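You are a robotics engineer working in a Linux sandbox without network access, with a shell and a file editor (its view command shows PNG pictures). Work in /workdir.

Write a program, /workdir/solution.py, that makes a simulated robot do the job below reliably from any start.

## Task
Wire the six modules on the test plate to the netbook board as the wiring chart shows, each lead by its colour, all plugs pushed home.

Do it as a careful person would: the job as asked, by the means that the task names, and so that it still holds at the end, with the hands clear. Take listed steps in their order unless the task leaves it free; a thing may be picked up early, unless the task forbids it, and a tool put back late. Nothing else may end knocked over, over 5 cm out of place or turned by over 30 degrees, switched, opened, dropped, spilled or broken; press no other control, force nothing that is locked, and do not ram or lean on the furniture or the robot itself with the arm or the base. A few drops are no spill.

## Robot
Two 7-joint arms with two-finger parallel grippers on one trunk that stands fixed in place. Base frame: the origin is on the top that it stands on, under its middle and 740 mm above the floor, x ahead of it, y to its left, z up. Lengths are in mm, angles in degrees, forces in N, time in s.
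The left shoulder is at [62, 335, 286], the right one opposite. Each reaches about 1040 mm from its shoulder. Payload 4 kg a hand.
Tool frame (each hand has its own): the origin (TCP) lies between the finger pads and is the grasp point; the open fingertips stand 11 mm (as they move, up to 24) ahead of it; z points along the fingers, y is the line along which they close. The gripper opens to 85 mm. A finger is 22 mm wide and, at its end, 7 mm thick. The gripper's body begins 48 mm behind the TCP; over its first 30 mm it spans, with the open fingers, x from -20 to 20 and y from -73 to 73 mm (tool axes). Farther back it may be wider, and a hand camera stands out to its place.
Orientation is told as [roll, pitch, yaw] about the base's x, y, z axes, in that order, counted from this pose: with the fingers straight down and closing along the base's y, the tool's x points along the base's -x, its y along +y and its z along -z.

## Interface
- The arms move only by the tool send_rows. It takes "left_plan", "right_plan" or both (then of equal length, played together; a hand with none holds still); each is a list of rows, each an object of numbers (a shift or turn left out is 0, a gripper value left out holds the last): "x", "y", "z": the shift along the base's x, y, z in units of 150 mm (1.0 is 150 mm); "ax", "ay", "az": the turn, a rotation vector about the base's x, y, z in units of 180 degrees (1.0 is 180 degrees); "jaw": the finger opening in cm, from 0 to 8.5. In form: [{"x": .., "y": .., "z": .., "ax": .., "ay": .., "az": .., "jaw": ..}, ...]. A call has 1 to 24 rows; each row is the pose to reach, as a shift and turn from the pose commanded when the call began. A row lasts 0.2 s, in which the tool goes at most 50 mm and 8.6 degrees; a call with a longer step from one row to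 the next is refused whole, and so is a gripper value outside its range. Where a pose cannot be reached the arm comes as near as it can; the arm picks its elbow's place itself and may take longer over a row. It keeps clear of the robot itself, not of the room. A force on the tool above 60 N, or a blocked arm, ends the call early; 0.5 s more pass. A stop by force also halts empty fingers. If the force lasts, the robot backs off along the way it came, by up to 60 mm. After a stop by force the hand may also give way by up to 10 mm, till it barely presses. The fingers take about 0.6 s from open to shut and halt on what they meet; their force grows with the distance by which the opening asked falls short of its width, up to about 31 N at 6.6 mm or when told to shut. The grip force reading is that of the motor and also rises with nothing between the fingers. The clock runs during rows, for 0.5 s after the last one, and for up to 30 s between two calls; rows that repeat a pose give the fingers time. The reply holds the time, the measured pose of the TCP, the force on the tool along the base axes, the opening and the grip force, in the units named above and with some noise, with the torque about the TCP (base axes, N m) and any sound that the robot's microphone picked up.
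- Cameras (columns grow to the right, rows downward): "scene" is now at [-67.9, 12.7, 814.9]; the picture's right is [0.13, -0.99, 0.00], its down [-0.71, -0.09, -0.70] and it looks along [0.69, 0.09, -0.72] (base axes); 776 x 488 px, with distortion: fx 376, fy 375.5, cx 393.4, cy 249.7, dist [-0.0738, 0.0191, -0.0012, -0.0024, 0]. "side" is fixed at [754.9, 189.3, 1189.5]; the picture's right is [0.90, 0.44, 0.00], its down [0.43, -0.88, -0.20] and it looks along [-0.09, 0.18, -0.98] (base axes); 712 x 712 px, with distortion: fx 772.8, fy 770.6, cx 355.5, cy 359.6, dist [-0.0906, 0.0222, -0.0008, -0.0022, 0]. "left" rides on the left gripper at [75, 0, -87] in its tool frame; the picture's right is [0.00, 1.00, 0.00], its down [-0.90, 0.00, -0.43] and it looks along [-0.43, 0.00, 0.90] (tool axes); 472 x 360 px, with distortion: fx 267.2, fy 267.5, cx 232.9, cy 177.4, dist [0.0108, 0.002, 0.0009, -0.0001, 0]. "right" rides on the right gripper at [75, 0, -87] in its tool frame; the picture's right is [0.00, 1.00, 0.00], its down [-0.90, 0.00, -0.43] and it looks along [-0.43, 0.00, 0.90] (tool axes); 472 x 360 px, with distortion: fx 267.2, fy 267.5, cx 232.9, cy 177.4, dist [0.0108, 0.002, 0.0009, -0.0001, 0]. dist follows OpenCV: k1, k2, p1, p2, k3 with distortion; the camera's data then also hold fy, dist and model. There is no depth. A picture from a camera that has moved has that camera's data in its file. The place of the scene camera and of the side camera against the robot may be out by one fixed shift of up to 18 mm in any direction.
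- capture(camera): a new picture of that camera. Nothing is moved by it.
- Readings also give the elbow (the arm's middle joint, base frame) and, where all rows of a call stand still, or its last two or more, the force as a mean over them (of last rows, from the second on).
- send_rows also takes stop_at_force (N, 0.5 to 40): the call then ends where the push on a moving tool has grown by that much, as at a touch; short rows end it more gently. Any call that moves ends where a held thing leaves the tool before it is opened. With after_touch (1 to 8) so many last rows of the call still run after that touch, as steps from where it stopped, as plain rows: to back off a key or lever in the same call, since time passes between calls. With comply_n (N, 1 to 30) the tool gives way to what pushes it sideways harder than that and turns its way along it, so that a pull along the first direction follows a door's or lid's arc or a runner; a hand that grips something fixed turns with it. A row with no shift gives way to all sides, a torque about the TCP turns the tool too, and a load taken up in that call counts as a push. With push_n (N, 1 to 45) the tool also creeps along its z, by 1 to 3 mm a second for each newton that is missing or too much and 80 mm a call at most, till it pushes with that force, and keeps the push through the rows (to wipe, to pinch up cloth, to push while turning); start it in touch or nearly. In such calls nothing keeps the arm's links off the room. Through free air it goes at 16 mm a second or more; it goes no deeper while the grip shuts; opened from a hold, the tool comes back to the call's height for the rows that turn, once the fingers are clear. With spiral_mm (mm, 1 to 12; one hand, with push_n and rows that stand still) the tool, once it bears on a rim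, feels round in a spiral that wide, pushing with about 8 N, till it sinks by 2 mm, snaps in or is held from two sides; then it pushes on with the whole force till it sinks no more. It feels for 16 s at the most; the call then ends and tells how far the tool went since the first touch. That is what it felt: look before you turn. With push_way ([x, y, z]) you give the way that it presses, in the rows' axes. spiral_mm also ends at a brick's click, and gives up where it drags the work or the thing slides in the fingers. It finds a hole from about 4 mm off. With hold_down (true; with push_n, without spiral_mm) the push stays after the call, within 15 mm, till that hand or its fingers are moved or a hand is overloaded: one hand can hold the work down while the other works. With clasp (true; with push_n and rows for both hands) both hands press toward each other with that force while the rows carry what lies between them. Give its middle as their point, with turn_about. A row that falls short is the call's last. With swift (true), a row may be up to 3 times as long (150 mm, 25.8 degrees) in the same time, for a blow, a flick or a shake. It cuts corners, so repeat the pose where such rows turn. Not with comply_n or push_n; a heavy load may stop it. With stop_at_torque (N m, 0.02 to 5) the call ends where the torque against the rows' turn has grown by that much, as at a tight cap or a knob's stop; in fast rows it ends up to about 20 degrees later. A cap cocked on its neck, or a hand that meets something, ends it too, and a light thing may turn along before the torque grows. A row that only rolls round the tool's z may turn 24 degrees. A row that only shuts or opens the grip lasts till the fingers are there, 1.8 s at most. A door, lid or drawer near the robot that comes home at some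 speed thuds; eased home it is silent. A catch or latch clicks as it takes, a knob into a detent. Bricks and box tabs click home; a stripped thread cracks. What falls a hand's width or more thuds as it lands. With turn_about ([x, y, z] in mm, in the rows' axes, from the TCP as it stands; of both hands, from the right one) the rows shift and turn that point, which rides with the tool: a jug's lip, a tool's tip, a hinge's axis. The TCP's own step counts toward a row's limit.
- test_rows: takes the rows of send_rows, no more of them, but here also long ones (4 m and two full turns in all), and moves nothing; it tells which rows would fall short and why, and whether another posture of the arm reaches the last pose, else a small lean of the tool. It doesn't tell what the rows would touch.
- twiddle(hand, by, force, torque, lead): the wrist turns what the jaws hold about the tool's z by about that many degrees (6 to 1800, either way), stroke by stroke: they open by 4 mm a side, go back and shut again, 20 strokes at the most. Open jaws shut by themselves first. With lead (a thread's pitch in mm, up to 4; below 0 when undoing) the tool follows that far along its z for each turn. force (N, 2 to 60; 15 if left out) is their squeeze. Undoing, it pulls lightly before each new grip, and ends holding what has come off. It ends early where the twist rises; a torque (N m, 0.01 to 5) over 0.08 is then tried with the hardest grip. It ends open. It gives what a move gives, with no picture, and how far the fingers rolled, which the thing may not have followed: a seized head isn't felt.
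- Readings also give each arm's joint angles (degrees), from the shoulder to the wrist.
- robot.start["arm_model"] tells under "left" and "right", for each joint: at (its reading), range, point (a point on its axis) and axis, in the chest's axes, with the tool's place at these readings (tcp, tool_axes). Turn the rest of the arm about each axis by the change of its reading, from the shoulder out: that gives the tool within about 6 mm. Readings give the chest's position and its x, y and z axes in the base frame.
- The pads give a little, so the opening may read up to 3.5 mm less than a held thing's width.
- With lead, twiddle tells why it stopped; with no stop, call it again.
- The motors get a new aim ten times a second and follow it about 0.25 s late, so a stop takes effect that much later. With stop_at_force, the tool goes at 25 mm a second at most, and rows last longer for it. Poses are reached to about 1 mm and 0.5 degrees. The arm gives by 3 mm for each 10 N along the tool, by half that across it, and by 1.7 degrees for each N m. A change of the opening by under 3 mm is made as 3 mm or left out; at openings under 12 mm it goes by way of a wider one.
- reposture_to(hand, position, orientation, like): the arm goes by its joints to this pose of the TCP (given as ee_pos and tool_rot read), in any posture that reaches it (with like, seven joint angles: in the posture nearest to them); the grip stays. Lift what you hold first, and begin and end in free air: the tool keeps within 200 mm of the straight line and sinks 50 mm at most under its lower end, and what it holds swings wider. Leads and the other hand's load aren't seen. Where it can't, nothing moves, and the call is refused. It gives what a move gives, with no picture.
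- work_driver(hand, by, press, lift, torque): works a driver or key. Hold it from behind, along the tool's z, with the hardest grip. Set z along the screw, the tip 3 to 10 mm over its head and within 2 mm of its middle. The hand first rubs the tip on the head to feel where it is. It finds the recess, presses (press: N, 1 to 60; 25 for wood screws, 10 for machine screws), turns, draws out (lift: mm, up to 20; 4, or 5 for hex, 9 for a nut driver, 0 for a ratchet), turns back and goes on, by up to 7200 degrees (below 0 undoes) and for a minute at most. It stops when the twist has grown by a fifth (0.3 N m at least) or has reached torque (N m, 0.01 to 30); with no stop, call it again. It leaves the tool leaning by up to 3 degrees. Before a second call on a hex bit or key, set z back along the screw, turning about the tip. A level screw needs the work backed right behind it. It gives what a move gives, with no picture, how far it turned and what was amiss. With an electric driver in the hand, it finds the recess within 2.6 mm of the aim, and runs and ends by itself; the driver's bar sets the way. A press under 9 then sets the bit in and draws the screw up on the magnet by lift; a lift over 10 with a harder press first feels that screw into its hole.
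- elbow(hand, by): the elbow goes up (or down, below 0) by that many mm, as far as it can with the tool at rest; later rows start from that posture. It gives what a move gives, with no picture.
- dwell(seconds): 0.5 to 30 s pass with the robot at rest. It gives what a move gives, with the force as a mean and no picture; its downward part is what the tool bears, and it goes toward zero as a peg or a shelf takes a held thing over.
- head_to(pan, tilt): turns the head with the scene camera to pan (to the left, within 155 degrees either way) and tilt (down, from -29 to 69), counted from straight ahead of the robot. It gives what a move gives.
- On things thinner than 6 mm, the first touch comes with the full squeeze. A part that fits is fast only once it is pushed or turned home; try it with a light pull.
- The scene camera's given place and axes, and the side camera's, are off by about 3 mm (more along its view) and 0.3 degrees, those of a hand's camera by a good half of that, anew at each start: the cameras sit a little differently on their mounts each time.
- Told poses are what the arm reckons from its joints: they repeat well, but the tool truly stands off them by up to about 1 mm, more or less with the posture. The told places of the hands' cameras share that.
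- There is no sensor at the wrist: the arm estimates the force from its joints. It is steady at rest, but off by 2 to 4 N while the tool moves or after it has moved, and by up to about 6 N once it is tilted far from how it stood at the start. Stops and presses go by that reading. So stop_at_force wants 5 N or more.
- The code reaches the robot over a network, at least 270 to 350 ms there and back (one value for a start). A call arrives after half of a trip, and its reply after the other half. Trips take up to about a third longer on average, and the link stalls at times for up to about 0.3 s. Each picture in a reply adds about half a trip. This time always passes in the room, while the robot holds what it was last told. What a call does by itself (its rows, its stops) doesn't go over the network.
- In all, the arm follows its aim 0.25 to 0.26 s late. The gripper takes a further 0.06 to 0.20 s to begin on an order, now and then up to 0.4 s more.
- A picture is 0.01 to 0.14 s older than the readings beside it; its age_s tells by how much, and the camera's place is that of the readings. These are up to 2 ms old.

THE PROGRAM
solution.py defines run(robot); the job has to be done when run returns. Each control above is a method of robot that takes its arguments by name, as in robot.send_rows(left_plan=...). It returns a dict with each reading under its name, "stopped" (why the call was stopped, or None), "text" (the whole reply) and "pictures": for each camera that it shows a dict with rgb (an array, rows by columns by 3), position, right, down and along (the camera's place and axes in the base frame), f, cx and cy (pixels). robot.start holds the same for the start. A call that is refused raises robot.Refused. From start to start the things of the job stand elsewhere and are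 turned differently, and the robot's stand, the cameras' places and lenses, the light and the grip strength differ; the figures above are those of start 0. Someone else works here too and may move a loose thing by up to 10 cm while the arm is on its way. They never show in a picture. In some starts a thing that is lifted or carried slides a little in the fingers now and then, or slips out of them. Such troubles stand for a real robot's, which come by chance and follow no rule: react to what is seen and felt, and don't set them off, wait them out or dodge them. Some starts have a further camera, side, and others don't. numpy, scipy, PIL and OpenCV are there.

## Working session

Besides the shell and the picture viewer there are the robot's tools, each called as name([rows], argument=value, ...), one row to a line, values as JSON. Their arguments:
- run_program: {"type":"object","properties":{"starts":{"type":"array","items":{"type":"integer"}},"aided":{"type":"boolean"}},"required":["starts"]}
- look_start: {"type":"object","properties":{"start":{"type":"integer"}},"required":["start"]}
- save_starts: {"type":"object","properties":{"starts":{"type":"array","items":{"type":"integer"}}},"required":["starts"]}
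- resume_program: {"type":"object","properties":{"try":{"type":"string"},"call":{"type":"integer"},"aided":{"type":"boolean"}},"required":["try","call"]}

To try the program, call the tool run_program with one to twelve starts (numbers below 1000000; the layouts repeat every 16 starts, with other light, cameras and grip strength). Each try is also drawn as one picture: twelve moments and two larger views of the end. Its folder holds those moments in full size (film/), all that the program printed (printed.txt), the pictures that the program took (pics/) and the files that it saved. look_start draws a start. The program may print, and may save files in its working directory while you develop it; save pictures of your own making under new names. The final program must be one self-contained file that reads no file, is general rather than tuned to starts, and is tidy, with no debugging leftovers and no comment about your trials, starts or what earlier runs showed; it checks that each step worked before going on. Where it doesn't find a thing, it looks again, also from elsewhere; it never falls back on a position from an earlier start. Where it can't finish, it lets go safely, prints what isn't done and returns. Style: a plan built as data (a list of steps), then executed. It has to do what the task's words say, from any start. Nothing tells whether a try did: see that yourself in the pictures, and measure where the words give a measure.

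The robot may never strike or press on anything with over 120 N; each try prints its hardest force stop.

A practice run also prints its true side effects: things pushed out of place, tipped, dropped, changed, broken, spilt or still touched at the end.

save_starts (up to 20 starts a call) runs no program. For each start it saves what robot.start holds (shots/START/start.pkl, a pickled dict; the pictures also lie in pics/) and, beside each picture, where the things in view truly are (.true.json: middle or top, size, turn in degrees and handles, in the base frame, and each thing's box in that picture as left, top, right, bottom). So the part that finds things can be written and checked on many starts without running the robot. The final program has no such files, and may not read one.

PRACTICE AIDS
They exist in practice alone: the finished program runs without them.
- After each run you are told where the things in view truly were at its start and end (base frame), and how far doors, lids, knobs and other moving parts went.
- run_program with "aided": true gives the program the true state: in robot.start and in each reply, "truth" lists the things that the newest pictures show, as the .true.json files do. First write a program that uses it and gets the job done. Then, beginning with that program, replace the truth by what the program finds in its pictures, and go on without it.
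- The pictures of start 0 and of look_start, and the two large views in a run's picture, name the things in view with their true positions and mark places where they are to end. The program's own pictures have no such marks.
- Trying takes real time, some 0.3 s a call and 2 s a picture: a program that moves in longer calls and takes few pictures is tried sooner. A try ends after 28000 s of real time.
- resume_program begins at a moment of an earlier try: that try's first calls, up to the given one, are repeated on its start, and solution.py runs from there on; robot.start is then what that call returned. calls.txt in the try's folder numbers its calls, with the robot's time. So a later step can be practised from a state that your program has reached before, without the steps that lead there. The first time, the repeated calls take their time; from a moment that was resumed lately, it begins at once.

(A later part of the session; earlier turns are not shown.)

```bash
cd /workdir && cat src/e_job.py
```

```text
# ---------------------------------------------------------------- the work

PUSH_TOUCH, PUSH_SLIDE, PUSH_FEEL, PUSH_MOST = 3, 6, 14, 38    # N: at a touch, sliding, trying a hole, and in one
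GIVE = 0.55                                                     # mm that the arm gives for each N
SEARCH_LINES, SEARCH_WIDTH = (0, 2, -2, 4, -4, 6, -6, 8), 4.5   # where the tip feels for the hole, off the socket's middle
PIVOT = 1.4                                                     # degrees that a plug has turned in the fingers, per mm at its tip
CABLE_PLAY = 22                                                 # how far a seated cable may be off its rough course
HANG = 215                                                      # how far a lead hangs down from the hand
HOME = Pose(np.array([-30, 0, 260]), 225, 0)
HEAD_PANS = (20, 50, -15, 80, -50)                              # where the head looks for the plate, try by try
CHART_VIEWS = ((-60, 85, 275), (20, 65, 290), (-100, 40, 300), (60, 30, 300))
INSPECTION_VIEWS = ((15, 15), (0, -2), (0, -24), (-15, -40))    # the y that is looked at, and the hand's lean


def aloft(place):
    """A place at the height where a plug lies that has fallen on the plate."""
    return np.append(place[:2], BOARD_TOP)


class Job:
    def __init__(self, robot):
        self.robot, self.arm, self.room = robot, Arm(robot), Room()
        self.attempt, self.plate_known = 0, False
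        self.free_ends, self.laid_anew = {}, set()      # where a loose plug of a lead should be; leads that were trailed twice

    def seated_ends(self, colour):
        return [name for name in self.room.wiring[colour] if name in self.room.seated]

    def kind(self, colour):
        return SOCKETS[self.room.wiring[colour][0]].kind

    def planner(self, colour):
        return Planner(self.arm, self.room, colour)

    # -- moving

    def move(self, target, choices, jaw=None, speed=200, rules=(lambda pose: True,)):
        """Goes to a pose by a clear way, under the first rule that leaves one; a choice is a list of poses to pass near.

        Failing that, the hand swerves first, so that the wrist passes its dead point on another side."""
        arm = self.arm
        swerves = [[arm.pose._replace(heading=arm.pose.heading + swing).shifted(UP * 15)] for swing in (35, -35)]
        for swerve, allowed, vias in product([[], *swerves], rules, choices):
            for path in Router(arm, self.room, arm.jaw if jaw is None else jaw, allowed).ways(swerve + vias, target):
                return arm.steer(path, speed, jaw)
        raise Trouble("no clear way")

    def travel(self, target, jaw=None, speed=200):
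        """Takes the empty hand to a pose, over the top if it is far."""
        start, target = self.arm.pose, self.arm.unwound(target)
        first, last = (pose.shifted(UP * max(190 - pose.place[2], 0)) for pose in (start, target))
        middle = Pose((first.place + last.place) / 2, (first.heading + last.heading) / 2, -10)
        direct = norm(target.place - start.place) < 140 or min(start.place[2], target.place[2]) > 150
        self.move(target, [[]] * bool(direct) + [[first, last], [first, middle, last]], jaw, speed)

    def recentre(self):
        self.travel(HOME)
        self.arm.unwind()

    def let_go(self):
        """Sets down what the hand holds, and takes the hand up into the open."""
        arm = self.arm
        if arm.jaw == 0:
            router, pose = Router(arm, self.room, 30), arm.pose
            while arm.gap > 1.5 and (router.margins(pose.shifted(-UP * 10), arm.posture(pose))[:4] > [0, 5, 12, 12]).all():
                pose = pose.shifted(-UP * 10)
            arm.go(pose, speed=80)
            arm.go(jaw=arm.gap + 14, rest=4)
        if arm.pose.place[2] < 150:
            arm.go(arm.pose.shifted(UP * 30 - 40 * arm.pose.axes[:, 2]), speed=70)
        self.travel(HOME)
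        arm.unwind(always=True)

    def recover(self):
        """Lets go and gets the hand clear; where a way is blocked, tries again from higher up and in the usual posture."""
        for rise in (0, 40, 80) if self.plate_known else ():
            with suppress(Trouble, self.robot.Refused):
                self.arm.go(self.arm.pose.shifted(UP * rise), speed=60)
                if rise and self.arm.jaw and self.arm.pose.place[2] > 220:
                    self.arm.unwind(always=True)
            with suppress(Trouble, self.robot.Refused):
                return self.let_go()

    def handiest(self, options):
        """The first of some lists of poses that is easy for the arm, or else the least hard."""
        def ease(poses):
            router = Router(self.arm, self.room, 85)
            margins = [router.margins(pose, self.arm.posture(pose)) for pose in map(self.arm.unwound, poses)]
            return np.min(margins - np.array([0, 0, 0, 0, CABLE_PLAY, 0]), initial=25)

        return max(options, key=ease)

    def view_from(self, pose):
        """A picture from a pose; when a step is tried again, from a little elsewhere."""
        if self.attempt:
            pose, = self.handiest([pose.shifted(reach * way(100 * self.attempt) + UP * reach / 3)] for reach in (24, -24, 0))
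        self.travel(pose, jaw=85)
        return self.arm.look()

    # -- finding things

    def find_plate(self):
        arm = self.arm
        arm.use_frame(Frame())
        arm.go(arm.pose.shifted(UP * max(320 - arm.pose.place[2], 0)))
        picture = self.robot.start["pictures"]["scene"]
        if self.attempt:
            self.robot.head_to(pan=HEAD_PANS[self.attempt - 1], tilt=45)
            picture = self.robot.capture(camera="scene")["pictures"]["scene"]
        arm.use_frame(Frame(*find_board(View(picture, arm.frame, on_hand=False), (550, 0), (550, 900))))
        arm.go(arm.unwound(Pose(np.array([-30, 20, 320]), 270, -10)))
        arm.use_frame(arm.frame.moved(*find_board(arm.look(), (0, 0), 250)))
        self.plate_known = True

    def read_chart(self):
        self.arm.go(Pose(np.array(CHART_VIEWS[self.attempt]), 270, -58))
        self.room.chart, self.room.wiring = read_chart(self.arm.look())
        self.recentre()

    def calibrate(self):
        middle = UP * SOCKET_TOP
        views = [self.view_from(Pose.viewing(middle + [x, 0, 0], 235, heading, lean, 12))
                 for x, heading, lean in ((-50, 270, -15), (50, 270, 5), (0, 270, 30), (0, 180, -15), (-30, 90, 0), (0, 180, 15))]
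        frame, self.arm.mount = register(views, self.arm.frame)
        self.arm.use_frame(frame)

    def survey_bench(self):
        for side in (1, -1):
            self.survey(side, COLOURS[0])

    def note_leads(self, view, middle, half):
        """Notes where leads lie on the bare bench."""
        grid = level_grid(middle, half, 1, 3)
        rgb, seen = view.sample(grid), view.shows(grid) & self.room.free_in(view)(grid)
        for colour in COLOURS:
            if self.room.seated & set(self.room.wiring[colour]):
                self.room.lying.pop(colour, None)
                continue
            there = ((colour_share(rgb, colour, 0.3) > 0.6) & seen).astype(np.uint8)
            _, labels, stats, _ = cv2.connectedComponentsWithStats(there)
            there &= (stats[:, cv2.CC_STAT_AREA] > 120)[labels]
            depth = cv2.distanceTransform(there, cv2.DIST_L2, 3)
            ridge = (depth > 0) & (depth >= cv2.dilate(depth, np.ones((3, 3))))
            radius = np.where(depth[ridge] > 4.5, depth[ridge] - 0.7, 1.8)
            balls = np.column_stack([grid[ridge][:, :2], np.minimum(radius, 4), radius])[::2]
            old = self.room.lying.get(colour, np.zeros((0, 4)))
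            unseen = ~(view.shows(old[:, :3]) & (abs(old[:, :2] - middle[:2]) < half).all(1))
            self.room.lying[colour] = np.vstack([old[unseen], balls])

    def survey(self, side, colour):
        """Looks over the bench on one side of the plate; gives the plugs of a colour that lie there."""
        middle = np.array([285 * side, 45, 0])
        view = self.view_from(Pose.viewing(middle, 350, 180, -20 if side > 0 else -10, 15))
        self.note_leads(view, middle, (135, 250))
        return spot_plugs([view], colour, self.kind(colour), middle, (135, 250), [5], self.room.free_in(view))

    def look_near(self, place, colour):
        """The plugs of a colour round a place on the bench, or round a place above it, wherever they lie."""
        outward = bearing(place) + 180
        pose, = self.handiest([Pose.viewing(place, 290, outward + swing, lean, 10)]
                              for swing in (0, 40, -40, 80, -80) for lean in (-20, 0, -40))
        view = self.view_from(pose)
        self.note_leads(view, place, 130)
        allowed = anywhere if place[2] > PLATE_TOP else self.room.free_in(view)
        return spot_plugs([view], colour, self.kind(colour), place, 130, [place[2]], allowed)

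    def search(self, colour):
        """The loose plugs of a colour, look by look: first where its lead was last put or seen, then all over."""
        if colour in self.free_ends:
            yield self.look_near(self.free_ends[colour], colour)
        side = 1 if self.room.lying.get(colour, np.zeros((0, 4)))[:, 0].sum() >= 0 else -1
        yield self.survey(side, colour)
        yield self.survey(-side, colour)
        for place in product((-90, 90), (170, 30, -110)):
            yield self.look_near(aloft(place), colour)

    def close_poses(self, plug, grip):
        return self.handiest(
            [Pose.viewing(plug.middle, distance, grip.pose.heading + swing, lean, -2).shifted(side * way(plug.heading + 90))
             for side in (35, -35)] for distance in (200, 235) for swing in (0, 25, -25) for lean in (grip.pose.lean, -42, -25))

    def measure(self, plug, colour, grip):
        """A plug's pose from two close views."""
        kind = self.kind(colour)
        views = [self.view_from(pose) for pose in self.close_poses(plug, grip)]
        self.note_leads(views[1], plug.middle, 60)
        found = spot_plugs(views, colour, kind, plug.middle, 50, (4, 8, 13, 19, 26), anywhere)
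        if not found:
            raise Trouble("the plug is not where it was seen")
        guess = min(found, key=lambda other: norm(other.middle - plug.middle))
        fits = [fit_plug(views, colour, kind, guess._replace(roll=roll)) for roll in ((0, 90) if kind == "flat" else (0,))]
        plug, misfit = min(fits, key=lambda fit: fit[1])
        print("   fit", colour, plug.middle.round(1), np.round(plug[1:], 1), round(misfit, 3))
        if misfit > 0.33:
            raise Trouble("what was seen is not shaped like a plug")
        rest = ground(plug.middle) + (SHAPES[kind].wide if abs(plug.roll) > 45 else SHAPES[kind].thick) / 2
        raised = np.clip((plug.middle[2] - rest - 3) / 3, 0, 1)     # a plug that is not clearly raised lies flat
        return plug._replace(middle=plug.middle - UP * (1 - raised) * (plug.middle[2] - rest), pitch=raised * plug.pitch)

    # -- picking a plug up

    def grasp(self, grip):
        self.travel(grip.pose.shifted(UP * 30), jaw=grip.jaw, speed=120)
        self.arm.go(grip.pose.shifted(UP * 4), speed=70)
        self.arm.settle(grip.pose, grip.middle)
        self.close_on(grip)

    def close_on(self, grip):
        self.arm.go(jaw=0, rest=4)
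        self.check_hold(grip)

    def check_hold(self, grip):
        if abs(self.arm.gap - grip.width) > 2:
            raise Trouble("the plug is not in the fingers")

    # -- putting a plug in

    def push(self, grip, idle, rim=np.inf):
        """Pushes the held plug down, yielding to side forces, till it snaps in or stalls.

        Gives how deep the tip got, and whether it is in the hole."""
        arm, touched, log = self.arm, np.inf, []
        while True:
            depth, force = SOCKET_TOP - arm.placed(grip.tip)[2], arm.force - idle
            log.append(f"{depth:.1f}/{force[2]:.0f}")
            if force[2] > PUSH_TOUCH:
                touched = min(touched, depth)
            entered = arm.snapped or depth > min(touched + 1, rim + 2.5)
            if arm.snapped or depth > 24 or force[2] > (PUSH_MOST if entered else PUSH_FEEL):
                print("   push", *log[3 * (len(log) > 6):], force.round(), arm.placed(grip.tip)[:2].round(1), entered, arm.snapped)
                return depth, entered
            aside = GIVE * force * [1, 1, 0] * (touched < np.inf)
            arm.go(arm.pose.shifted(aside - UP * 2.5), speed=30, slack=40)

    def is_caught(self, grip):
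        """Eases the push, and tells whether the tip is held from both sides."""
        arm, places = self.arm, []
        arm.go(arm.actual, speed=40, slack=40)
        middle = arm.pose
        for side in () if arm.snapped else (4, -4, 0):
            arm.go(middle.shifted(side * way(middle.heading + 90)), speed=15, rest=2, slack=40)
            places.append(arm.placed(grip.tip))
        places and print("   caught?", norm(places[0] - places[1]).round(1))
        return arm.snapped or norm(places[0] - places[1]) < 4

    def find_hole(self, grip, colour, entry):
        """Pushes the held plug into the socket under it; where the tip meets the rim, slides it to and fro.

        A tip that is off its place has mostly turned in the fingers, so the hand leans to make up for that.
        Gives whether the tip is in the hole."""
        def is_clear(lean):
            return any(other == entry for _, other in plan.entries(entry.socket, grip._replace(slant=lean)))

        arm, plan, idle = self.arm, self.planner(colour), self.arm.force
        rim, entered = self.push(grip, idle)
        for index, along in enumerate(SEARCH_LINES):
            if entered:
                break
            lean = next(filter(is_clear, grip.slant + PIVOT * along * np.array([1, 0.5])), grip.slant)
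            height = arm.pose.at(grip.tip)[2] + GIVE * ((arm.force - idle)[2] - PUSH_SLIDE)
            tip = mouth(entry.socket) * [1, 1, 0] + along * way(entry.heading) + UP * height
            line = arm.unwound(Pose.putting(grip.tip, tip, entry.heading, lean))
            side = SEARCH_WIDTH * way(entry.heading + 90) * (-1) ** index
            arm.go(line, speed=30, slack=40)
            arm.go(line.shifted(side), line.shifted(-side), line, speed=6, slack=40)
            depth, entered = self.push(grip, idle, rim)
            rim = min(rim, depth)
        return entered and self.is_caught(grip)

    def insert(self, grip, colour, entry):
        """Pushes the held plug home; if it sticks half way, takes it afresh and pushes again.

        Gives False, with the plug still held and lifted, if the tip has not found the hole."""
        def upright(height):
            return arm.unwound(Pose.putting(grip.tip, mouth(entry.socket) + UP * height, entry.heading, grip.slant))

        arm = self.arm
        arm.settle(upright(11), grip.tip)
        self.check_hold(grip)
        arm.snapped = False
        self.note("hover", colour, grip)
        if not self.find_hole(grip, colour, entry):
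            arm.go(arm.pose.shifted(UP * 35), upright(40), speed=40, slack=40)
            return False
        for regrip in range(3):
            arm.go(jaw=grip.width + 10, rest=3)
            if arm.snapped or regrip == 2:
                break
            arm.settle(upright(-4), grip.tip)
            self.close_on(grip)
            self.push(grip, arm.force, -np.inf)
            arm.go(arm.actual, speed=40, slack=40)
        if arm.snapped:
            self.room.seated.add(entry.socket)
        arm.go(arm.pose.shifted(-70 * arm.pose.axes[:, 2]), speed=70)
        if entry.socket not in self.room.seated:
            raise Trouble("the plug does not go home")
        return True

    def unplug(self, colour, cable_heading):
        """Pulls out the end of a lead that is in, best from the side opposite its cable; gives the grip on it."""
        arm, plan, (socket,) = self.arm, self.planner(colour), self.seated_ends(colour)
        grips = [plain_grip(plan.kind, slant, play=10) for slant in SLANTS]
        grip, entry = chosen((cost + (grip.slant - SLANTS[0]) / 10 + (wrap(entry.heading - cable_heading) / 40) ** 2, (grip, entry))
                             for grip in grips for cost, entry in plan.entries(socket, grip))
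        pose = plan.upright(grip, mouth(socket) + UP * (SEATED - SOCKET_TOP - BODY / 2 - SHAPES[plan.kind].tip), entry.heading)
        self.room.trail = np.zeros((0, 3))
        self.travel(pose.shifted(UP * 60), jaw=grip.jaw, speed=120)
        arm.settle(pose, grip.middle)
        self.close_on(grip)
        arm.go(pose.shifted(UP * 45), speed=20, slack=40)
        arm.popped = False
        self.room.seated.remove(socket)
        return grip

    # -- the two ends of a lead

    def carry(self, toward, target):
        """Draws a lead up by the held plug, toward where it lies, and takes it, hanging, to a pose."""
        def away(pose):
            return min(norm((pose.place - end)[:2]) for end in (start, target.place))

        def off_bench(pose):
            return pose.place[2] > min(away(pose) * 1.4, height - 45) - 30

        def over_cables(pose):
            in_reach = tall[tall[:, 2] + 15 > pose.place[2] - HANG]
            return off_bench(pose) and (away(pose) < 30 or level_gap(in_reach, pose.place + 30 * way(pose.heading)) > 45)

        start, tall, height = self.arm.pose.place, self.room.tall(), 340 if self.room.seated else 290
        lifted = Pose(np.append((start + toward)[:2], height), self.arm.pose.heading, -20)
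        over = target._replace(place=np.append(target.place[:2] * 0.9, height - 15))
        middle = Pose((lifted.place + over.place) / 2, (lifted.heading + over.heading) / 2, 0)
        self.move(target, [[lifted, over], [lifted, middle, over]], speed=150, rules=(over_cables, off_bench))

    def lay_aside(self, colour, grip, toward):
        """Lays the held lead out on the bare bench."""
        arm, path = self.arm, self.planner(colour).aside(grip)
        print("   aside", path[-1])
        self.carry(toward, path[0])
        arm.go(path[0], speed=80, rest=5)
        arm.go(*path[1:], speed=80)
        self.free_ends[colour] = arm.pose.at(grip.middle)
        arm.go(jaw=grip.width + 14, rest=3)
        arm.go(arm.pose.shifted(UP * 50), speed=80)
        self.room.lying[colour] = balls_at([pose.place * [1, 1, 0] for pose in path], 2)

    def seat_first(self, colour, grip, toward):
        """Takes the held plug to a socket of its lead, so that the other end trails on the bench, and pushes it home."""
        arm, plan = self.arm, self.planner(colour)
        lay = plan.lay(grip)[1]
        print("   ", lay)
        if lay is None:
            self.lay_aside(colour, grip, toward)
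            return
        path = plan.lay_path(grip, lay)
        try:
            self.carry(toward, path[0])
        except Trouble:
            self.check_hold(grip)
            self.lay_aside(colour, grip, toward * (arm.pose.place[2] < 150))
            return
        arm.go(path[0], speed=80, rest=5)
        arm.go(*path[1:], speed=80)
        self.free_ends[colour] = landing(lay).middle
        if self.insert(grip, colour, lay.entry):
            self.room.trail = trailing(lay.entry.socket, self.free_ends[colour])
        else:
            self.lay_aside(colour, grip, 100 * way(lay.trail))

    def first_end(self, colour):
        self.recentre()
        for plugs in self.search(colour):
            plan = self.planner(colour)
            cost, choice = best((cost, (plug, grip)) for plug in plugs for cost, grip in [plan.first(plug)])
            if cost < np.inf:
                break
        else:
            raise Trouble("no plug of the lead is seen where it can be gripped")
        with self.room.trying(choice[0].middle):
            plug = self.measure(choice[0], colour, choice[1])
            grip = chosen([self.planner(colour).first(plug)])
            print("   grip skew", round(wrap(grip.pose.heading - plug.heading - 180)), "slant", grip.slant)
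            self.grasp(grip)
            self.note("picked", colour, grip)
            self.arm.go(self.arm.pose.shifted(UP * 50 - way(plug.heading) * 15), speed=100)
            self.seat_first(colour, grip, -110 * way(plug.heading))
        if not self.seated_ends(colour):
            raise Trouble("the lead had to be laid elsewhere first")

    def trailing_end(self, colour, first, socket):
        """The plug that trails from a first socket, with a grip for it; None if it is not to be had."""
        place = self.free_ends.setdefault(colour, aloft(mouth(socket)))
        for place in (place, aloft((2 * place + mouth(first)) / 3)):
            plugs = [plug for plug in self.look_near(place, colour) if 45 < norm((plug.middle - mouth(first))[:2]) < CABLE + 45]
            plan = self.planner(colour)
            cost, choice = best((cost, (plug, way_in[0])) for plug in plugs
                                for cost, way_in in [plan.second(plug, first, socket)] if cost < np.inf)
            if choice:
                return choice
        return None

    def lay_anew(self, colour, first):
        """Takes the first end out and trails the lead again; if the cable may be round a finger, lays it aside instead."""
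        place = self.free_ends.pop(colour)
        self.room.failures.append(place)
        cable_heading = bearing(place - mouth(first))
        grip = self.unplug(colour, cable_heading)
        self.laid_anew ^= {colour}
        if colour in self.laid_anew and abs(wrap(self.arm.pose.heading - cable_heading)) < 70:
            self.seat_first(colour, grip, np.zeros(3))
        else:
            self.lay_aside(colour, grip, np.zeros(3))

    def second_end(self, colour):
        first, socket = sorted(self.room.wiring[colour], key=lambda name: name not in self.room.seated)
        choice = self.trailing_end(colour, first, socket)
        if choice is None:
            print("   lay anew")
            self.lay_anew(colour, first)
            raise Trouble("the free end had to be laid out anew")
        self.room.trail = trailing(first, choice[0].middle)
        with self.room.trying(choice[0].middle):
            plug = self.measure(choice[0], colour, choice[1])
            grip, entry = chosen([self.planner(colour).second(plug, first, socket)])
            print("   laid r", norm((plug.middle - mouth(first))[:2]).round(), "skew", round(wrap(grip.pose.heading - plug.heading - 180)), "slant", grip.slant, entry)
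            self.grasp(grip)
        self.note("picked", colour, grip)
        self.room.trail = np.zeros((0, 3))
        self.free_ends[colour] = aloft(mouth(socket))
        self.bring_over(grip, first, entry)
        if self.insert(grip, colour, entry):
            del self.free_ends[colour]
            return
        self.bring_over(grip, first, entry, back=True)
        self.arm.go(jaw=grip.jaw, rest=3)
        self.free_ends[colour] = plug.middle
        raise Trouble("the plug did not find the hole and was put back")

    def bring_over(self, grip, first, entry, back=False):
        """Takes the held plug from the bench to its socket, or back, and keeps the cable from the first socket slack."""
        def tip_at(share):
            return foot + share * across + UP * (20 + np.sqrt(max(120 ** 2 - norm(share * across) ** 2, 35 ** 2)))

        def upright(tip):
            return arm.unwound(Pose.putting(grip.tip, tip, entry.heading, grip.slant))

        arm = self.arm
        foot, across = mouth(first) * [1, 1, 0], mouth(entry.socket) - mouth(first)
        out, over = way(bearing(grip.pose.place - foot)), upright(tip_at(1))
        stops = [grip.pose.shifted(UP * 3), grip.pose.shifted(UP * 50 - out * 25),
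                 Pose.putting(grip.middle, foot + 80 * out + UP * 140, grip.pose.heading, -20),
                 Pose.putting(grip.middle, foot + 0.25 * across + UP * 150, over.heading, -5),
                 upright(tip_at(0.6)), over, upright(mouth(entry.socket) + UP * 18)]
        _, lifted, *vias, above, end = stops[::-1] if back else stops
        most = max(175, *(cable_needed(first, grip, pose) + 4 for pose in (lifted, above)))
        arm.go(lifted, speed=80)
        self.move(above, [vias], speed=130, rules=[lambda pose: cable_needed(first, grip, pose) < most])
        arm.go(end, speed=80)

    def effort(self, colour, after=()):
        """What it will cost to wire a lead once some others are wired; at most as much as a detour."""
        if self.seated_ends(colour):
            return 0
        room = copy(self.room)
        room.seated = room.seated.union(*(room.wiring[other] for other in after))
        room.lying = {other: balls for other, balls in room.lying.items() if other not in after}
        return min(Planner(self.arm, room, colour).lay(plain_grip(self.kind(colour), SLANTS[0]))[0], DETOUR)

    def has_room(self, colour):
        return self.effort(colour) < DETOUR

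    def wire(self, colour):
        if not self.seated_ends(colour):
            self.first_end(colour)
        if len(self.seated_ends(colour)) == 1:
            self.second_end(colour)

    # -- checking

    def inspect(self):
        """Looks the plate over from four sides; a socket that mostly shows bare has lost its plug."""
        self.arm.popped = False
        views = [self.view_from(Pose.viewing(UP * SOCKET_TOP + [0, y, 0], 270, 270, lean, 12)) for y, lean in INSPECTION_VIEWS]
        for name in sorted(self.room.seated):
            votes = [is_bare(view, name) for view in views]
            print("   votes", name, votes) if votes.count(False) < 2 or True in votes else None
            if votes.count(True) >= max(votes.count(False), 1):
                self.room.seated.remove(name)
```

```bash
cd /workdir && cat src/c_arm.py
```

```text
# ---------------------------------------------------------------- the arm

class Pose(namedtuple("Pose", "place heading lean")):
    """A pose of the tool. Its camera is on the side opposite the heading; lean tips the fingers to the heading."""

    @property
    def axes(self):
        return turn("z", self.heading) @ turn("y", -self.lean) @ TOOL_DOWN

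    @classmethod
    def putting(cls, point, place, heading, lean):
        """The pose that has a point of the tool at a place."""
        return cls(place - cls(None, heading, lean).axes @ point, heading, lean)

    @classmethod
    def viewing(cls, target, distance, heading, lean, rise=0):
        """The pose whose camera sees the target so many degrees above the picture's middle."""
        return cls.putting(CAMERA_PLACE + distance * turn("y", rise) @ CAMERA_AXIS, target, heading, lean)

    def at(self, point):
        return self.place + point @ self.axes.T

    def shifted(self, shift):
        return self._replace(place=self.place + shift)


def between(poses, step, turn_step):
    """The poses along a path after its first, no farther apart than the steps."""
    for a, b in zip(poses, poses[1:]):
        swing = np.hypot(b.heading - a.heading, b.lean - a.lean)
        count = int(np.ceil(max(norm(b.place - a.place) / step, swing / turn_step, 1e-6)))
        for share in np.arange(1, count + 1) / count:
            yield Pose(*(x + (y - x) * share for x, y in zip(a, b)))


Posture = namedtuple("Posture", "wrist elbow margin angles")    # margin: by how many mm the pose is in reach
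SWING_BEST, SWING_PLAY = 21, 26     # the elbow's swing from the top toward the front, away from the wall
SWING_FLOOR = 120                   # with the tool below this height the elbow is left alone


class Chain:
    """The arm's joints, in the base frame and in radians."""

    def __init__(self, start):
        model, chest = start["arm_model"]["left"], np.array(start["chest position"])
        self.zero, self.range = np.radians(model["at"]), np.radians(model["range"])
        self.points, self.tcp = model["point"] + chest, model["tcp"] + chest
        self.axes = model["axis"] / norm(np.array(model["axis"]))[:, None]
        self.tool = Rotation.from_matrix(np.transpose(model["tool_axes"])).as_matrix()

    def forward(self, angles):
        """The tool's place and axes, and each joint's place and axis."""
        swings = Rotation.from_rotvec(self.axes * (angles - self.zero)[:, None]).as_matrix()
        total, shift, points, axes = np.eye(3), np.zeros(3), [], []
        for point, axis, swing in zip(self.points, self.axes, swings):
            points.append(total @ point + shift)
            axes.append(total @ axis)
            total = total @ swing
            shift = points[-1] - total @ point
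        return total @ self.tcp + shift, total @ self.tool, np.array(points), np.array(axes)

    def step(self, angles, place, axes, elbow=None):
        """The angles at a pose near by, reached as the robot does it: by the least motion of the joints."""
        for _ in range(3 if elbow is None else 40):
            tcp, tool, points, hinges = self.forward(angles)
            error = np.append((place - tcp) / 300, Rotation.from_matrix(axes @ tool.T).as_rotvec())
            slopes = np.hstack([np.cross(hinges, tcp - points) / 300, hinges])
            if elbow is not None:
                error = np.append(error, (elbow - points[3]) / 1500)
                slopes = np.hstack([slopes, np.cross(hinges, points[3] - points) * (np.arange(7) < 3)[:, None] / 1500])
            change = np.linalg.solve(slopes @ slopes.T + 1e-3 * np.eye(7), slopes @ error)
            angles = np.clip(angles + change / max(1, abs(change).max() / 0.3), *self.range.T)
        return angles

    def spare(self, angles):
        """By how many degrees the joints stay off their ends, and the upper arm off the vertical, where it would flip."""
        return np.degrees(min(abs(angles[:, None] - self.range).min(), angles[1]))

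    def swing(self, angles):
        """How far the elbow is swung from the top, in degrees about the line from shoulder to wrist."""
        shoulder, elbow, wrist = self.forward(angles)[2][1::2]
        out = (wrist - shoulder) / norm(wrist - shoulder)
        up = UP - out * out[2]
        return np.degrees(np.arctan2(np.cross(up, elbow - shoulder) @ out, up @ (elbow - shoulder)))

    def elbow(self, angles, swing):
        """Where the elbow is with another swing."""
        shoulder, elbow, wrist = self.forward(angles)[2][1::2]
        about = (wrist - shoulder) / norm(wrist - shoulder) * (swing - self.swing(angles))
        return shoulder + Rotation.from_rotvec(about, degrees=True).apply(elbow - shoulder)


class Arm:
    """The left arm, commanded and read in the plate's frame."""

    def __init__(self, robot):
        self.robot, self.mount, self.jaw = robot, np.zeros(6), 85
        self.chain = Chain(robot.start)
        shoulder, elbow, wrist = self.chain.points[1::2]
        self.links = norm(elbow - shoulder), norm(wrist - elbow), norm(self.chain.tcp - wrist)
        self.reply, self.snapped, self.popped = robot.start, False, False     # whether a plug was heard going in, or out
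        self.aim = self.told()
        self.use_frame(Frame())

    def told(self):
        angles = Rotation.from_euler("xyz", self.reply["left_tool_rot"], degrees=True)
        return np.array(self.reply["left_ee_pos"], float), angles.as_matrix() @ TOOL_DOWN

    def use_frame(self, frame):
        self.frame = frame
        self.shoulder = frame.inside(self.chain.points[1], np.eye(3))[0]
        self.pose = self.as_pose(*self.aim)

    def as_pose(self, place, axes):
        place, axes = self.frame.inside(place, axes)
        heading = bearing(axes[:, 1]) - 90
        lean = np.degrees(np.arctan2(axes[:, 2] @ way(heading), -axes[2, 2]))
        return self.unwound(Pose(place, heading, lean))

    def unwound(self, pose):
        """The pose with its heading counted as the last joint has to turn."""
        return pose._replace(heading=pose.heading + 360 * round(self.usual(pose)[-1] / 360))

    def usual(self, pose):
        """The wrist and the elbow in the usual posture, with the wrist's bend and the last joint's angle."""
        upper, fore, hand = self.links
        axes = pose.axes
        wrist = pose.place - hand * axes[:, 2]
        span = norm(wrist - self.shoulder)
        out = (wrist - self.shoulder) / span
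        along = min((upper ** 2 - fore ** 2 + span ** 2) / (2 * span), upper)
        front = np.array([out[1], -out[0], 0]) / norm(out[:2])
        aside = np.sin(np.radians(SWING_BEST)) * front + np.cos(np.radians(SWING_BEST)) * np.cross(front, out)
        elbow = self.shoulder + along * out + np.sqrt(upper ** 2 - along ** 2) * aside
        forearm = (wrist - elbow) @ axes
        bend = np.degrees(np.arctan2(norm(forearm[:2]), forearm[2]))
        roll = 180 - pose.heading + bearing(pose.place - self.shoulder)
        return wrist, elbow, bend, roll + wrap(-bearing(forearm) - roll) * min(bend / 30, 1)

    def posture(self, pose):
        wrist, elbow, bend, roll = self.usual(pose)
        span = norm(wrist - self.shoulder)
        margin = min(sum(self.links[:2]) - 12 - span, span - 262, 4 * (113 - bend), 4 * (163 - abs(roll)))
        return Posture(wrist, elbow, margin, None)

    def posture_with(self, pose, angles):
        elbow, wrist = self.frame.inside(self.chain.forward(angles)[2][3::2], np.eye(3))[0]
        return Posture(wrist, elbow, self.posture(pose).margin + 20, angles)

    def foresee(self, last, angles, path):
        """The postures along a path from a pose; None stands where the elbow is to be brought back first."""
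        for pose in path:
            ahead = self.chain.step(angles, *self.in_base(pose))
            play = SWING_PLAY if pose.place[2] > SWING_FLOOR and np.degrees(ahead[1]) > 15 else SWING_PLAY / 2
            if last.place[2] > SWING_FLOOR and abs(self.chain.swing(ahead) - SWING_BEST) > play:
                angles = self.chain.step(angles, *self.in_base(last), elbow=self.chain.elbow(angles, SWING_BEST))
                ahead = self.chain.step(angles, *self.in_base(pose))
                yield last, None
            angles, last = ahead, pose
            yield pose, self.posture_with(pose, angles)

    def reposture(self, angles):
        place, axes = self.aim
        turned = Rotation.from_matrix(axes @ TOOL_DOWN).as_euler("xyz", degrees=True)
        self.reply = self.robot.reposture_to(hand="left", position=place.tolist(), orientation=turned.tolist(),
                                             like=np.degrees(angles).tolist())
        if self.reply["stopped"]:
            self.halt(self.reply["stopped"])

    def tidy(self):
        """Swings the elbow back to its best place, in steps that hardly move the tool."""
        swing = self.chain.swing(self.angles)
        for goal in np.linspace(swing, SWING_BEST, 1 + round(abs(swing - SWING_BEST) / 12))[1:]:
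            self.reposture(self.chain.step(self.angles, *self.aim, elbow=self.chain.elbow(self.angles, goal)))

    def unwind(self, always=False):
        """Takes the usual posture, if the wrist has flipped out of it."""
        usual = np.radians([0, 35, 20, 70, -10, 80, 150 - self.pose.heading])
        usual = self.chain.step(usual, *self.aim, elbow=self.chain.elbow(self.angles, SWING_BEST))
        if always or np.degrees(abs(usual - self.angles)).max() > 45:
            self.reposture(usual)

    def steer(self, poses, speed=200, jaw=None):
        """Moves through the poses, and stops on the way where the elbow would stray."""
        leg, path = [], between([self.pose, *poses], speed / 5.01, min(speed / 23, 7.9))
        for pose, posture in list(self.foresee(self.pose, self.angles, path)):
            if posture:
                leg.append(pose)
                continue
            if leg:
                self.go(*leg, speed=speed, jaw=jaw)
            self.tidy()
            leg = []
        self.go(*leg, speed=speed, jaw=jaw)

    @property
    def actual(self):
        return self.as_pose(*self.told())

    @property
    def angles(self):
        return np.radians(self.reply["left_joint angles"])

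    @property
    def force(self):
        return np.array(self.reply["left_wrist_force"]) @ self.frame.axes

    @property
    def gap(self):
        return self.reply["left_finger_gap"]

    def in_base(self, pose):
        moved = self.frame.moved(pose.place, pose.axes)
        return moved.origin, moved.axes

    def rows(self, poses):
        rows = []
        for place, axes in map(self.in_base, poses):
            swing = Rotation.from_matrix(axes @ self.aim[1].T).as_rotvec(degrees=True)
            values = [*(place - self.aim[0]) / 150, *swing / 180, self.jaw / 10]
            rows.append(dict(zip(("x", "y", "z", "ax", "ay", "az", "jaw"), map(float, values))))
        return rows

    def go(self, *poses, speed=200, jaw=None, rest=1, slack=10):
        """Moves through the poses at so many mm a second, and waits so many rows at the last."""
        self.jaw = self.jaw if jaw is None else jaw
        path = list(between([self.pose, *(poses or [self.pose])], speed / 5, min(speed / 22, 8)))
        path += path[-1:] * rest
        for part in np.array_split(np.arange(len(path)), -(-len(path) // 24)):
            self.reply = self.robot.send_rows(left_plan=self.rows([path[index] for index in part]))
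            heard = "".join(line for line in self.reply["text"].splitlines() if line.startswith("heard"))
            self.snapped, self.popped = self.snapped or "snap" in heard, self.popped or "pop" in heard
            self.pose = path[part[-1]]
            self.aim = self.in_base(self.pose)
            place, axes = self.told()
            askew = np.degrees(Rotation.from_matrix(axes @ self.aim[1].T).magnitude())
            if "leant on" in self.reply["text"]:
                self.halt("the arm leant on something")
            if "pop" in heard and self.jaw:
                self.halt("the hand caught a lead and pulled a plug out")
            fell_short = "out of reach" in self.reply["text"]
            if self.reply["stopped"] or fell_short or norm(place - self.aim[0]) > slack or askew > 5:
                self.halt(self.reply["stopped"] or "the arm fell short")

    def halt(self, why):
        self.aim, self.pose = self.told(), self.actual
        raise Trouble(why)

    def settle(self, pose, point):
        """Goes to a pose close by and trims it, by a little at most, till a point of the tool is in its place."""
        self.go(pose, speed=60, rest=2)
        for _ in range(3):
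            error = pose.at(point) - self.placed(point)
            if norm(error) < 0.35:
                break
            self.go(self.pose.shifted(np.clip(error, -0.8, 0.8)), speed=60, rest=2)

    def placed(self, point):
        """Where a point of the tool is, by the readings."""
        place, axes = self.frame.inside(*self.told())
        return place + axes @ point

    def look(self):
        return View(self.robot.capture(camera="left")["pictures"]["left"], self.frame, self.mount)


def finger_end(jaw):
    """How far the fingertips stand ahead of the TCP; they swing back as they open."""
    return np.sqrt(57 ** 2 - (jaw / 2 - 6) ** 2) - 33


@lru_cache
def hand_boxes(jaw):
    """The hand as rounded boxes in the tool's frame, mirrored in y: x, y and z ranges and a radius."""
    side, end = jaw / 2, finger_end(jaw)
    return np.array([
        (-11, 11, side, side + 7, end - 38, end, 0),                    # pad
        (-7, 7, side + 7, side + 14, end - 38, end - 4, 0),             # finger
        (-10, 10, side + 4, side + 26, -40, end - 42, 4),               # finger joint
        (-14, 14, 0, 56 + side / 4, -88, -50, 6),                       # knuckles
        (-12, 12, 0, 14, -150, -118, 26),                               # gripper body
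        (0, 0, 0, 0, -320, -190, 48),                                   # wrist
        (30, 62, 0, 35, -172, -138, 12),                                # wrist housing
        (35, 68, 0, 4, -122, -108, 3),                                  # camera stalk
        (75, 87, 0, 1, -106, -94, 13),                                  # camera
    ], float)


@lru_cache
def hand_corners(jaw):
    return np.array([(*corner, box[6]) for box in hand_boxes(jaw) for side in (1, -1)
                     for corner in product(box[0:2], [side * box[3]], box[4:6])])


def clearance(pose, jaw, balls):
    """The least distance between the hand and some balls (rows of x, y, z and radius)."""
    local = (balls[:, :3] - pose.place) @ pose.axes
    near = (abs(local[:, :2]) < 150).all(1) & (local[:, 2] < 80)
    if not near.any():
        return 50.0
    local, boxes = local[near], hand_boxes(jaw)[:, None]
    local[:, 1] = abs(local[:, 1])
    beyond = np.maximum(boxes[..., 0:6:2] - local, local - boxes[..., 1:6:2])
    distance = norm(np.maximum(beyond, 0)) + np.minimum(beyond.max(-1), 0) - boxes[..., 6] - balls[near, 3]
    return min(distance.min(), 50.0)


# ---------------------------------------------------------------- the room

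def balls_at(points, radius):
    points = np.reshape(points, (-1, 3))
    return np.column_stack([points, np.full(len(points), radius)])


def level_gap(balls, points):
    """How near some points come to the balls' middles, seen from above."""
    return norm(balls[:, None, :2] - np.reshape(points, (-1, 3))[:, :2]).min(initial=np.inf)


def seated_plug(name):
    return np.array([(*mouth(name) + UP * height, radius) for height, radius in ((8, 8), (17, 8), (26, 4), (33, 3))])


def sag(a, b):
    """The rough course of a cable between two seated plugs: it bends over above each and sags between them."""
    share = np.linspace(0, 1, 15)[:, None]
    return (mouth(a) * (1 - share) + mouth(b) * share) * [1, 1, 0] + UP * (72 + 16 * np.cos(2 * np.pi * share))


def trailing(socket, place):
    """The rough course of a cable from a seated plug to one that lies on the bench."""
    share = np.linspace(0.03, 0.6, 14)[:, None]
    height = np.interp(share, (0, 0.05, 0.13, 0.23, 0.4, 0.6), (65, 82, 85, 68, 36, 14))
    return (mouth(socket) * (1 - share) + place * share) * [1, 1, 0] + UP * height


class Room:
    """What the hand has to keep clear of."""

    def __init__(self):
        self.chart, self.wiring, self.seated = None, {}, set()
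        self.lying, self.trail, self.failures = {}, np.zeros((0, 3)), []
        fixed = [balls_at(level_grid(mouth(name), 7, 7, SOCKET_TOP - 4), 4) for name in SOCKETS]
        fixed += [balls_at(level_grid((1.36 * x, y), 18, 9, 24), 5) for x, y, _ in MODULES.values()]
        fixed.append(balls_at(level_grid((0, 28), 10, 10, 18), 4))
        for half, top in ((PLATE_HALF, PLATE_TOP), (BOARD_HALF, BOARD_TOP)):
            slab = level_grid((0, 0), np.subtract(half, 3), 4, top - 4)
            fixed += [balls_at(edge, 3.5) for edge in (slab[0], slab[-1], slab[:, 0], slab[:, -1])]
        fixed.append(balls_at(level_grid((BENCH[0] - 150, 0), (144, 140), 12, 32), 8))
        self.fixed = np.vstack(fixed)

    @contextmanager
    def trying(self, place):
        """Remembers a plug's place if what is tried with it fails."""
        try:
            yield
        except Trouble:
            self.failures.append(place)
            raise

    def ill_luck(self, place):
        """What it costs to try a plug at a place where that has failed before."""
        return (0, 4, np.inf)[min(sum(norm((place - other)[:2]) < 25 for other in self.failures), 2)]

    def chart_gap(self, points):
        """How far points are from the chart and its stand."""
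        if self.chart is None:
            return np.full(len(points), np.inf)
        local = (points - [*self.chart[:2], 0]) @ turn("z", self.chart[2])
        across, up, out = (local @ turn("x", CHART_LEAN)).T
        beyond = np.array([abs(across) - CHART_SIZE[0] / 2, up - CHART_SIZE[1], out]).T
        behind = local[:, 1] - CHART_SIZE[1] * np.cos(np.radians(CHART_LEAN)) - 30
        return np.maximum(norm(np.maximum(beyond, 0)) + np.minimum(beyond.max(1), 0), behind)

    def chart_hides(self, eye, points):
        """Which points lie behind the chart, as seen from somewhere."""
        axes = turn("z", self.chart[2]) @ turn("x", CHART_LEAN)
        eye, points = ((place - [*self.chart[:2], 0]) @ axes for place in (eye, points))
        share = eye[2] / (eye[2] - points[..., 2:] + 1e-9)
        across, up, _ = np.moveaxis(eye + share * (points - eye), -1, 0)
        return (abs(share[..., 0] - 0.5) < 0.5) & (abs(across) < CHART_SIZE[0] / 2 + 6) & (up < CHART_SIZE[1] + 6) & (up > -6)

    def hard(self):
        return np.vstack([self.fixed, *map(seated_plug, self.seated)])

    def wired(self):
        return balls_at([sag(*pair) for pair in self.wiring.values() if self.seated >= set(pair)], 4)

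    def cables(self):
        return np.vstack([balls_at(self.trail, 4), self.wired()])

    def tall(self):
        """The seated plugs and their cables."""
        return np.vstack([self.cables(), *map(seated_plug, self.seated)])

    def loose(self, but=None):
        return np.vstack([np.zeros((0, 4))] + [balls for colour, balls in self.lying.items() if colour != but])

    def free(self, points):
        """Which points are over the bare bench."""
        x, y = points[..., 0], points[..., 1]
        on_bench = (x > BENCH[0]) & (x < BENCH[1] - 6) & (y > BENCH[2]) & (y < BENCH[3])
        off_plate = (abs(x) > PLATE_HALF[0]) | (abs(y) > PLATE_HALF[1])
        return on_bench & off_plate & (self.chart_gap(points.reshape(-1, 3)).reshape(x.shape) > 3)

    def free_in(self, view):
        """The test for points that are over the bare bench and in a view's sight."""
        return lambda points: self.free(points) & ~self.chart_hides(view.place, points)

    def gap_at(self, points, colour):
        """How much bare bench is round some points, up to 30 mm."""
        x, y = points[:, 0], points[:, 1]
        gaps = [x - BENCH[0], BENCH[1] - x, y - BENCH[2], self.chart_gap(points),
                np.maximum(abs(x) - PLATE_HALF[0], abs(y) - PLATE_HALF[1])]
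        others = self.loose(but=colour)
        return (norm(others[:, None, :2] - points[:, :2]) - others[:, 3:] - 12).min(initial=min(np.min(gaps), 30))

    def room_for(self, pose, jaw, posture, shoulder):
        """The arm's margin to the chart and the walls; next to the shoulder, the upper arm bulges to its left."""
        wrist, elbow, corners = posture.wrist, posture.elbow, hand_corners(jaw)
        limbs = np.vstack([np.linspace(pose.at(-190 * UP), wrist, 4), np.linspace(wrist, elbow, 6)])
        upper = np.linspace(shoulder, elbow, 15)
        balls = np.vstack([np.column_stack([pose.at(corners[:, :3]), corners[:, 3]]), balls_at(limbs, 48),
                           balls_at(upper[2:7] + 42 * way(bearing(elbow - shoulder) + 90), 58), balls_at(upper[6::2], 72)])
        gaps = np.min([self.chart_gap(balls[:, :3]), BENCH[1] + 12 - balls[:, 0], BENCH[3] + 12 - balls[:, 1]], 0)
        return (gaps - balls[:, 3]).min()


class Router:
    """Finds ways for the hand that keep in reach, clear of the room, and among the allowed poses."""

    def __init__(self, arm, room, jaw, allowed=lambda pose: True):
        self.arm, self.room, self.jaw, self.allowed = arm, room, jaw, allowed
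        self.hard, self.cables = room.hard(), room.cables()
        self.chance = np.random.default_rng(int(arm.reply["clock"]))

    def margins(self, pose, posture):
        """How far a pose is from the end of the reach, chart and walls, bench, hard things, cables and the joints' ends."""
        corners = hand_corners(self.jaw)
        return np.array([posture.margin, self.room.room_for(pose, self.jaw, posture, self.arm.shoulder),
                         (pose.at(corners[:, :3])[:, 2] - corners[:, 3]).min(),
                         clearance(pose, self.jaw, self.hard), clearance(pose, self.jaw, self.cables),
                         np.inf if posture.angles is None else self.arm.chain.spare(posture.angles)])

    def ways(self, vias, target):
        """Paths that pass near some poses; they come no nearer to anything than is usual, or than their ends are."""
        def fine(pose, posture, spare=0):
            return self.allowed(pose) and (self.margins(pose, posture) >= least + spare).all()

        def stand_ins(via):
            for spread in np.linspace(0, 1, 16):
                noises = self.chance.normal(size=(15, 5)) * spread * [110, 110, 50, 50, 30]
                poses = (Pose(via.place + noise[:3], via.heading + noise[3], via.lean + noise[4]) for noise in noises)
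                yield from islice((pose for pose in poses if fine(pose, arm.posture(pose), 6)), 1)

        def onward(last, angles, stage):
            if stage == len(stages):
                yield []
                return
            for index, pose in enumerate(stages[stage]):
                path = list(between([last, pose], 25, 7))
                if not all(self.allowed(step) and arm.posture(step).margin >= least[0] - 20 for step in path):
                    continue
                for step, posture in arm.foresee(last, angles, path):
                    if posture and not fine(step, posture):
                        break
                else:
                    state = stage, index, round(posture.angles[4] / np.pi)      # the wrist may arrive flipped either way
                    if state not in tried:
                        tried.add(state)
                        yield from ([pose, *rest] for rest in onward(pose, posture.angles, stage + 1))

        arm, tried = self.arm, set()
        ends = np.min([self.margins(arm.pose, arm.posture_with(arm.pose, arm.angles)),
                       *(self.margins(pose, arm.posture(pose)) for pose in (arm.pose, target))], 0)
        least = np.minimum(ends - [1, 4, 0.5, 1, 15, 0.3], [0, 12, 20, 8, 8, 2])
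        stages = [list(stand_ins(via)) for via in vias] + [[target] * int(arm.posture(target).margin > 0)]
        return onward(arm.pose, arm.angles, 0)
```

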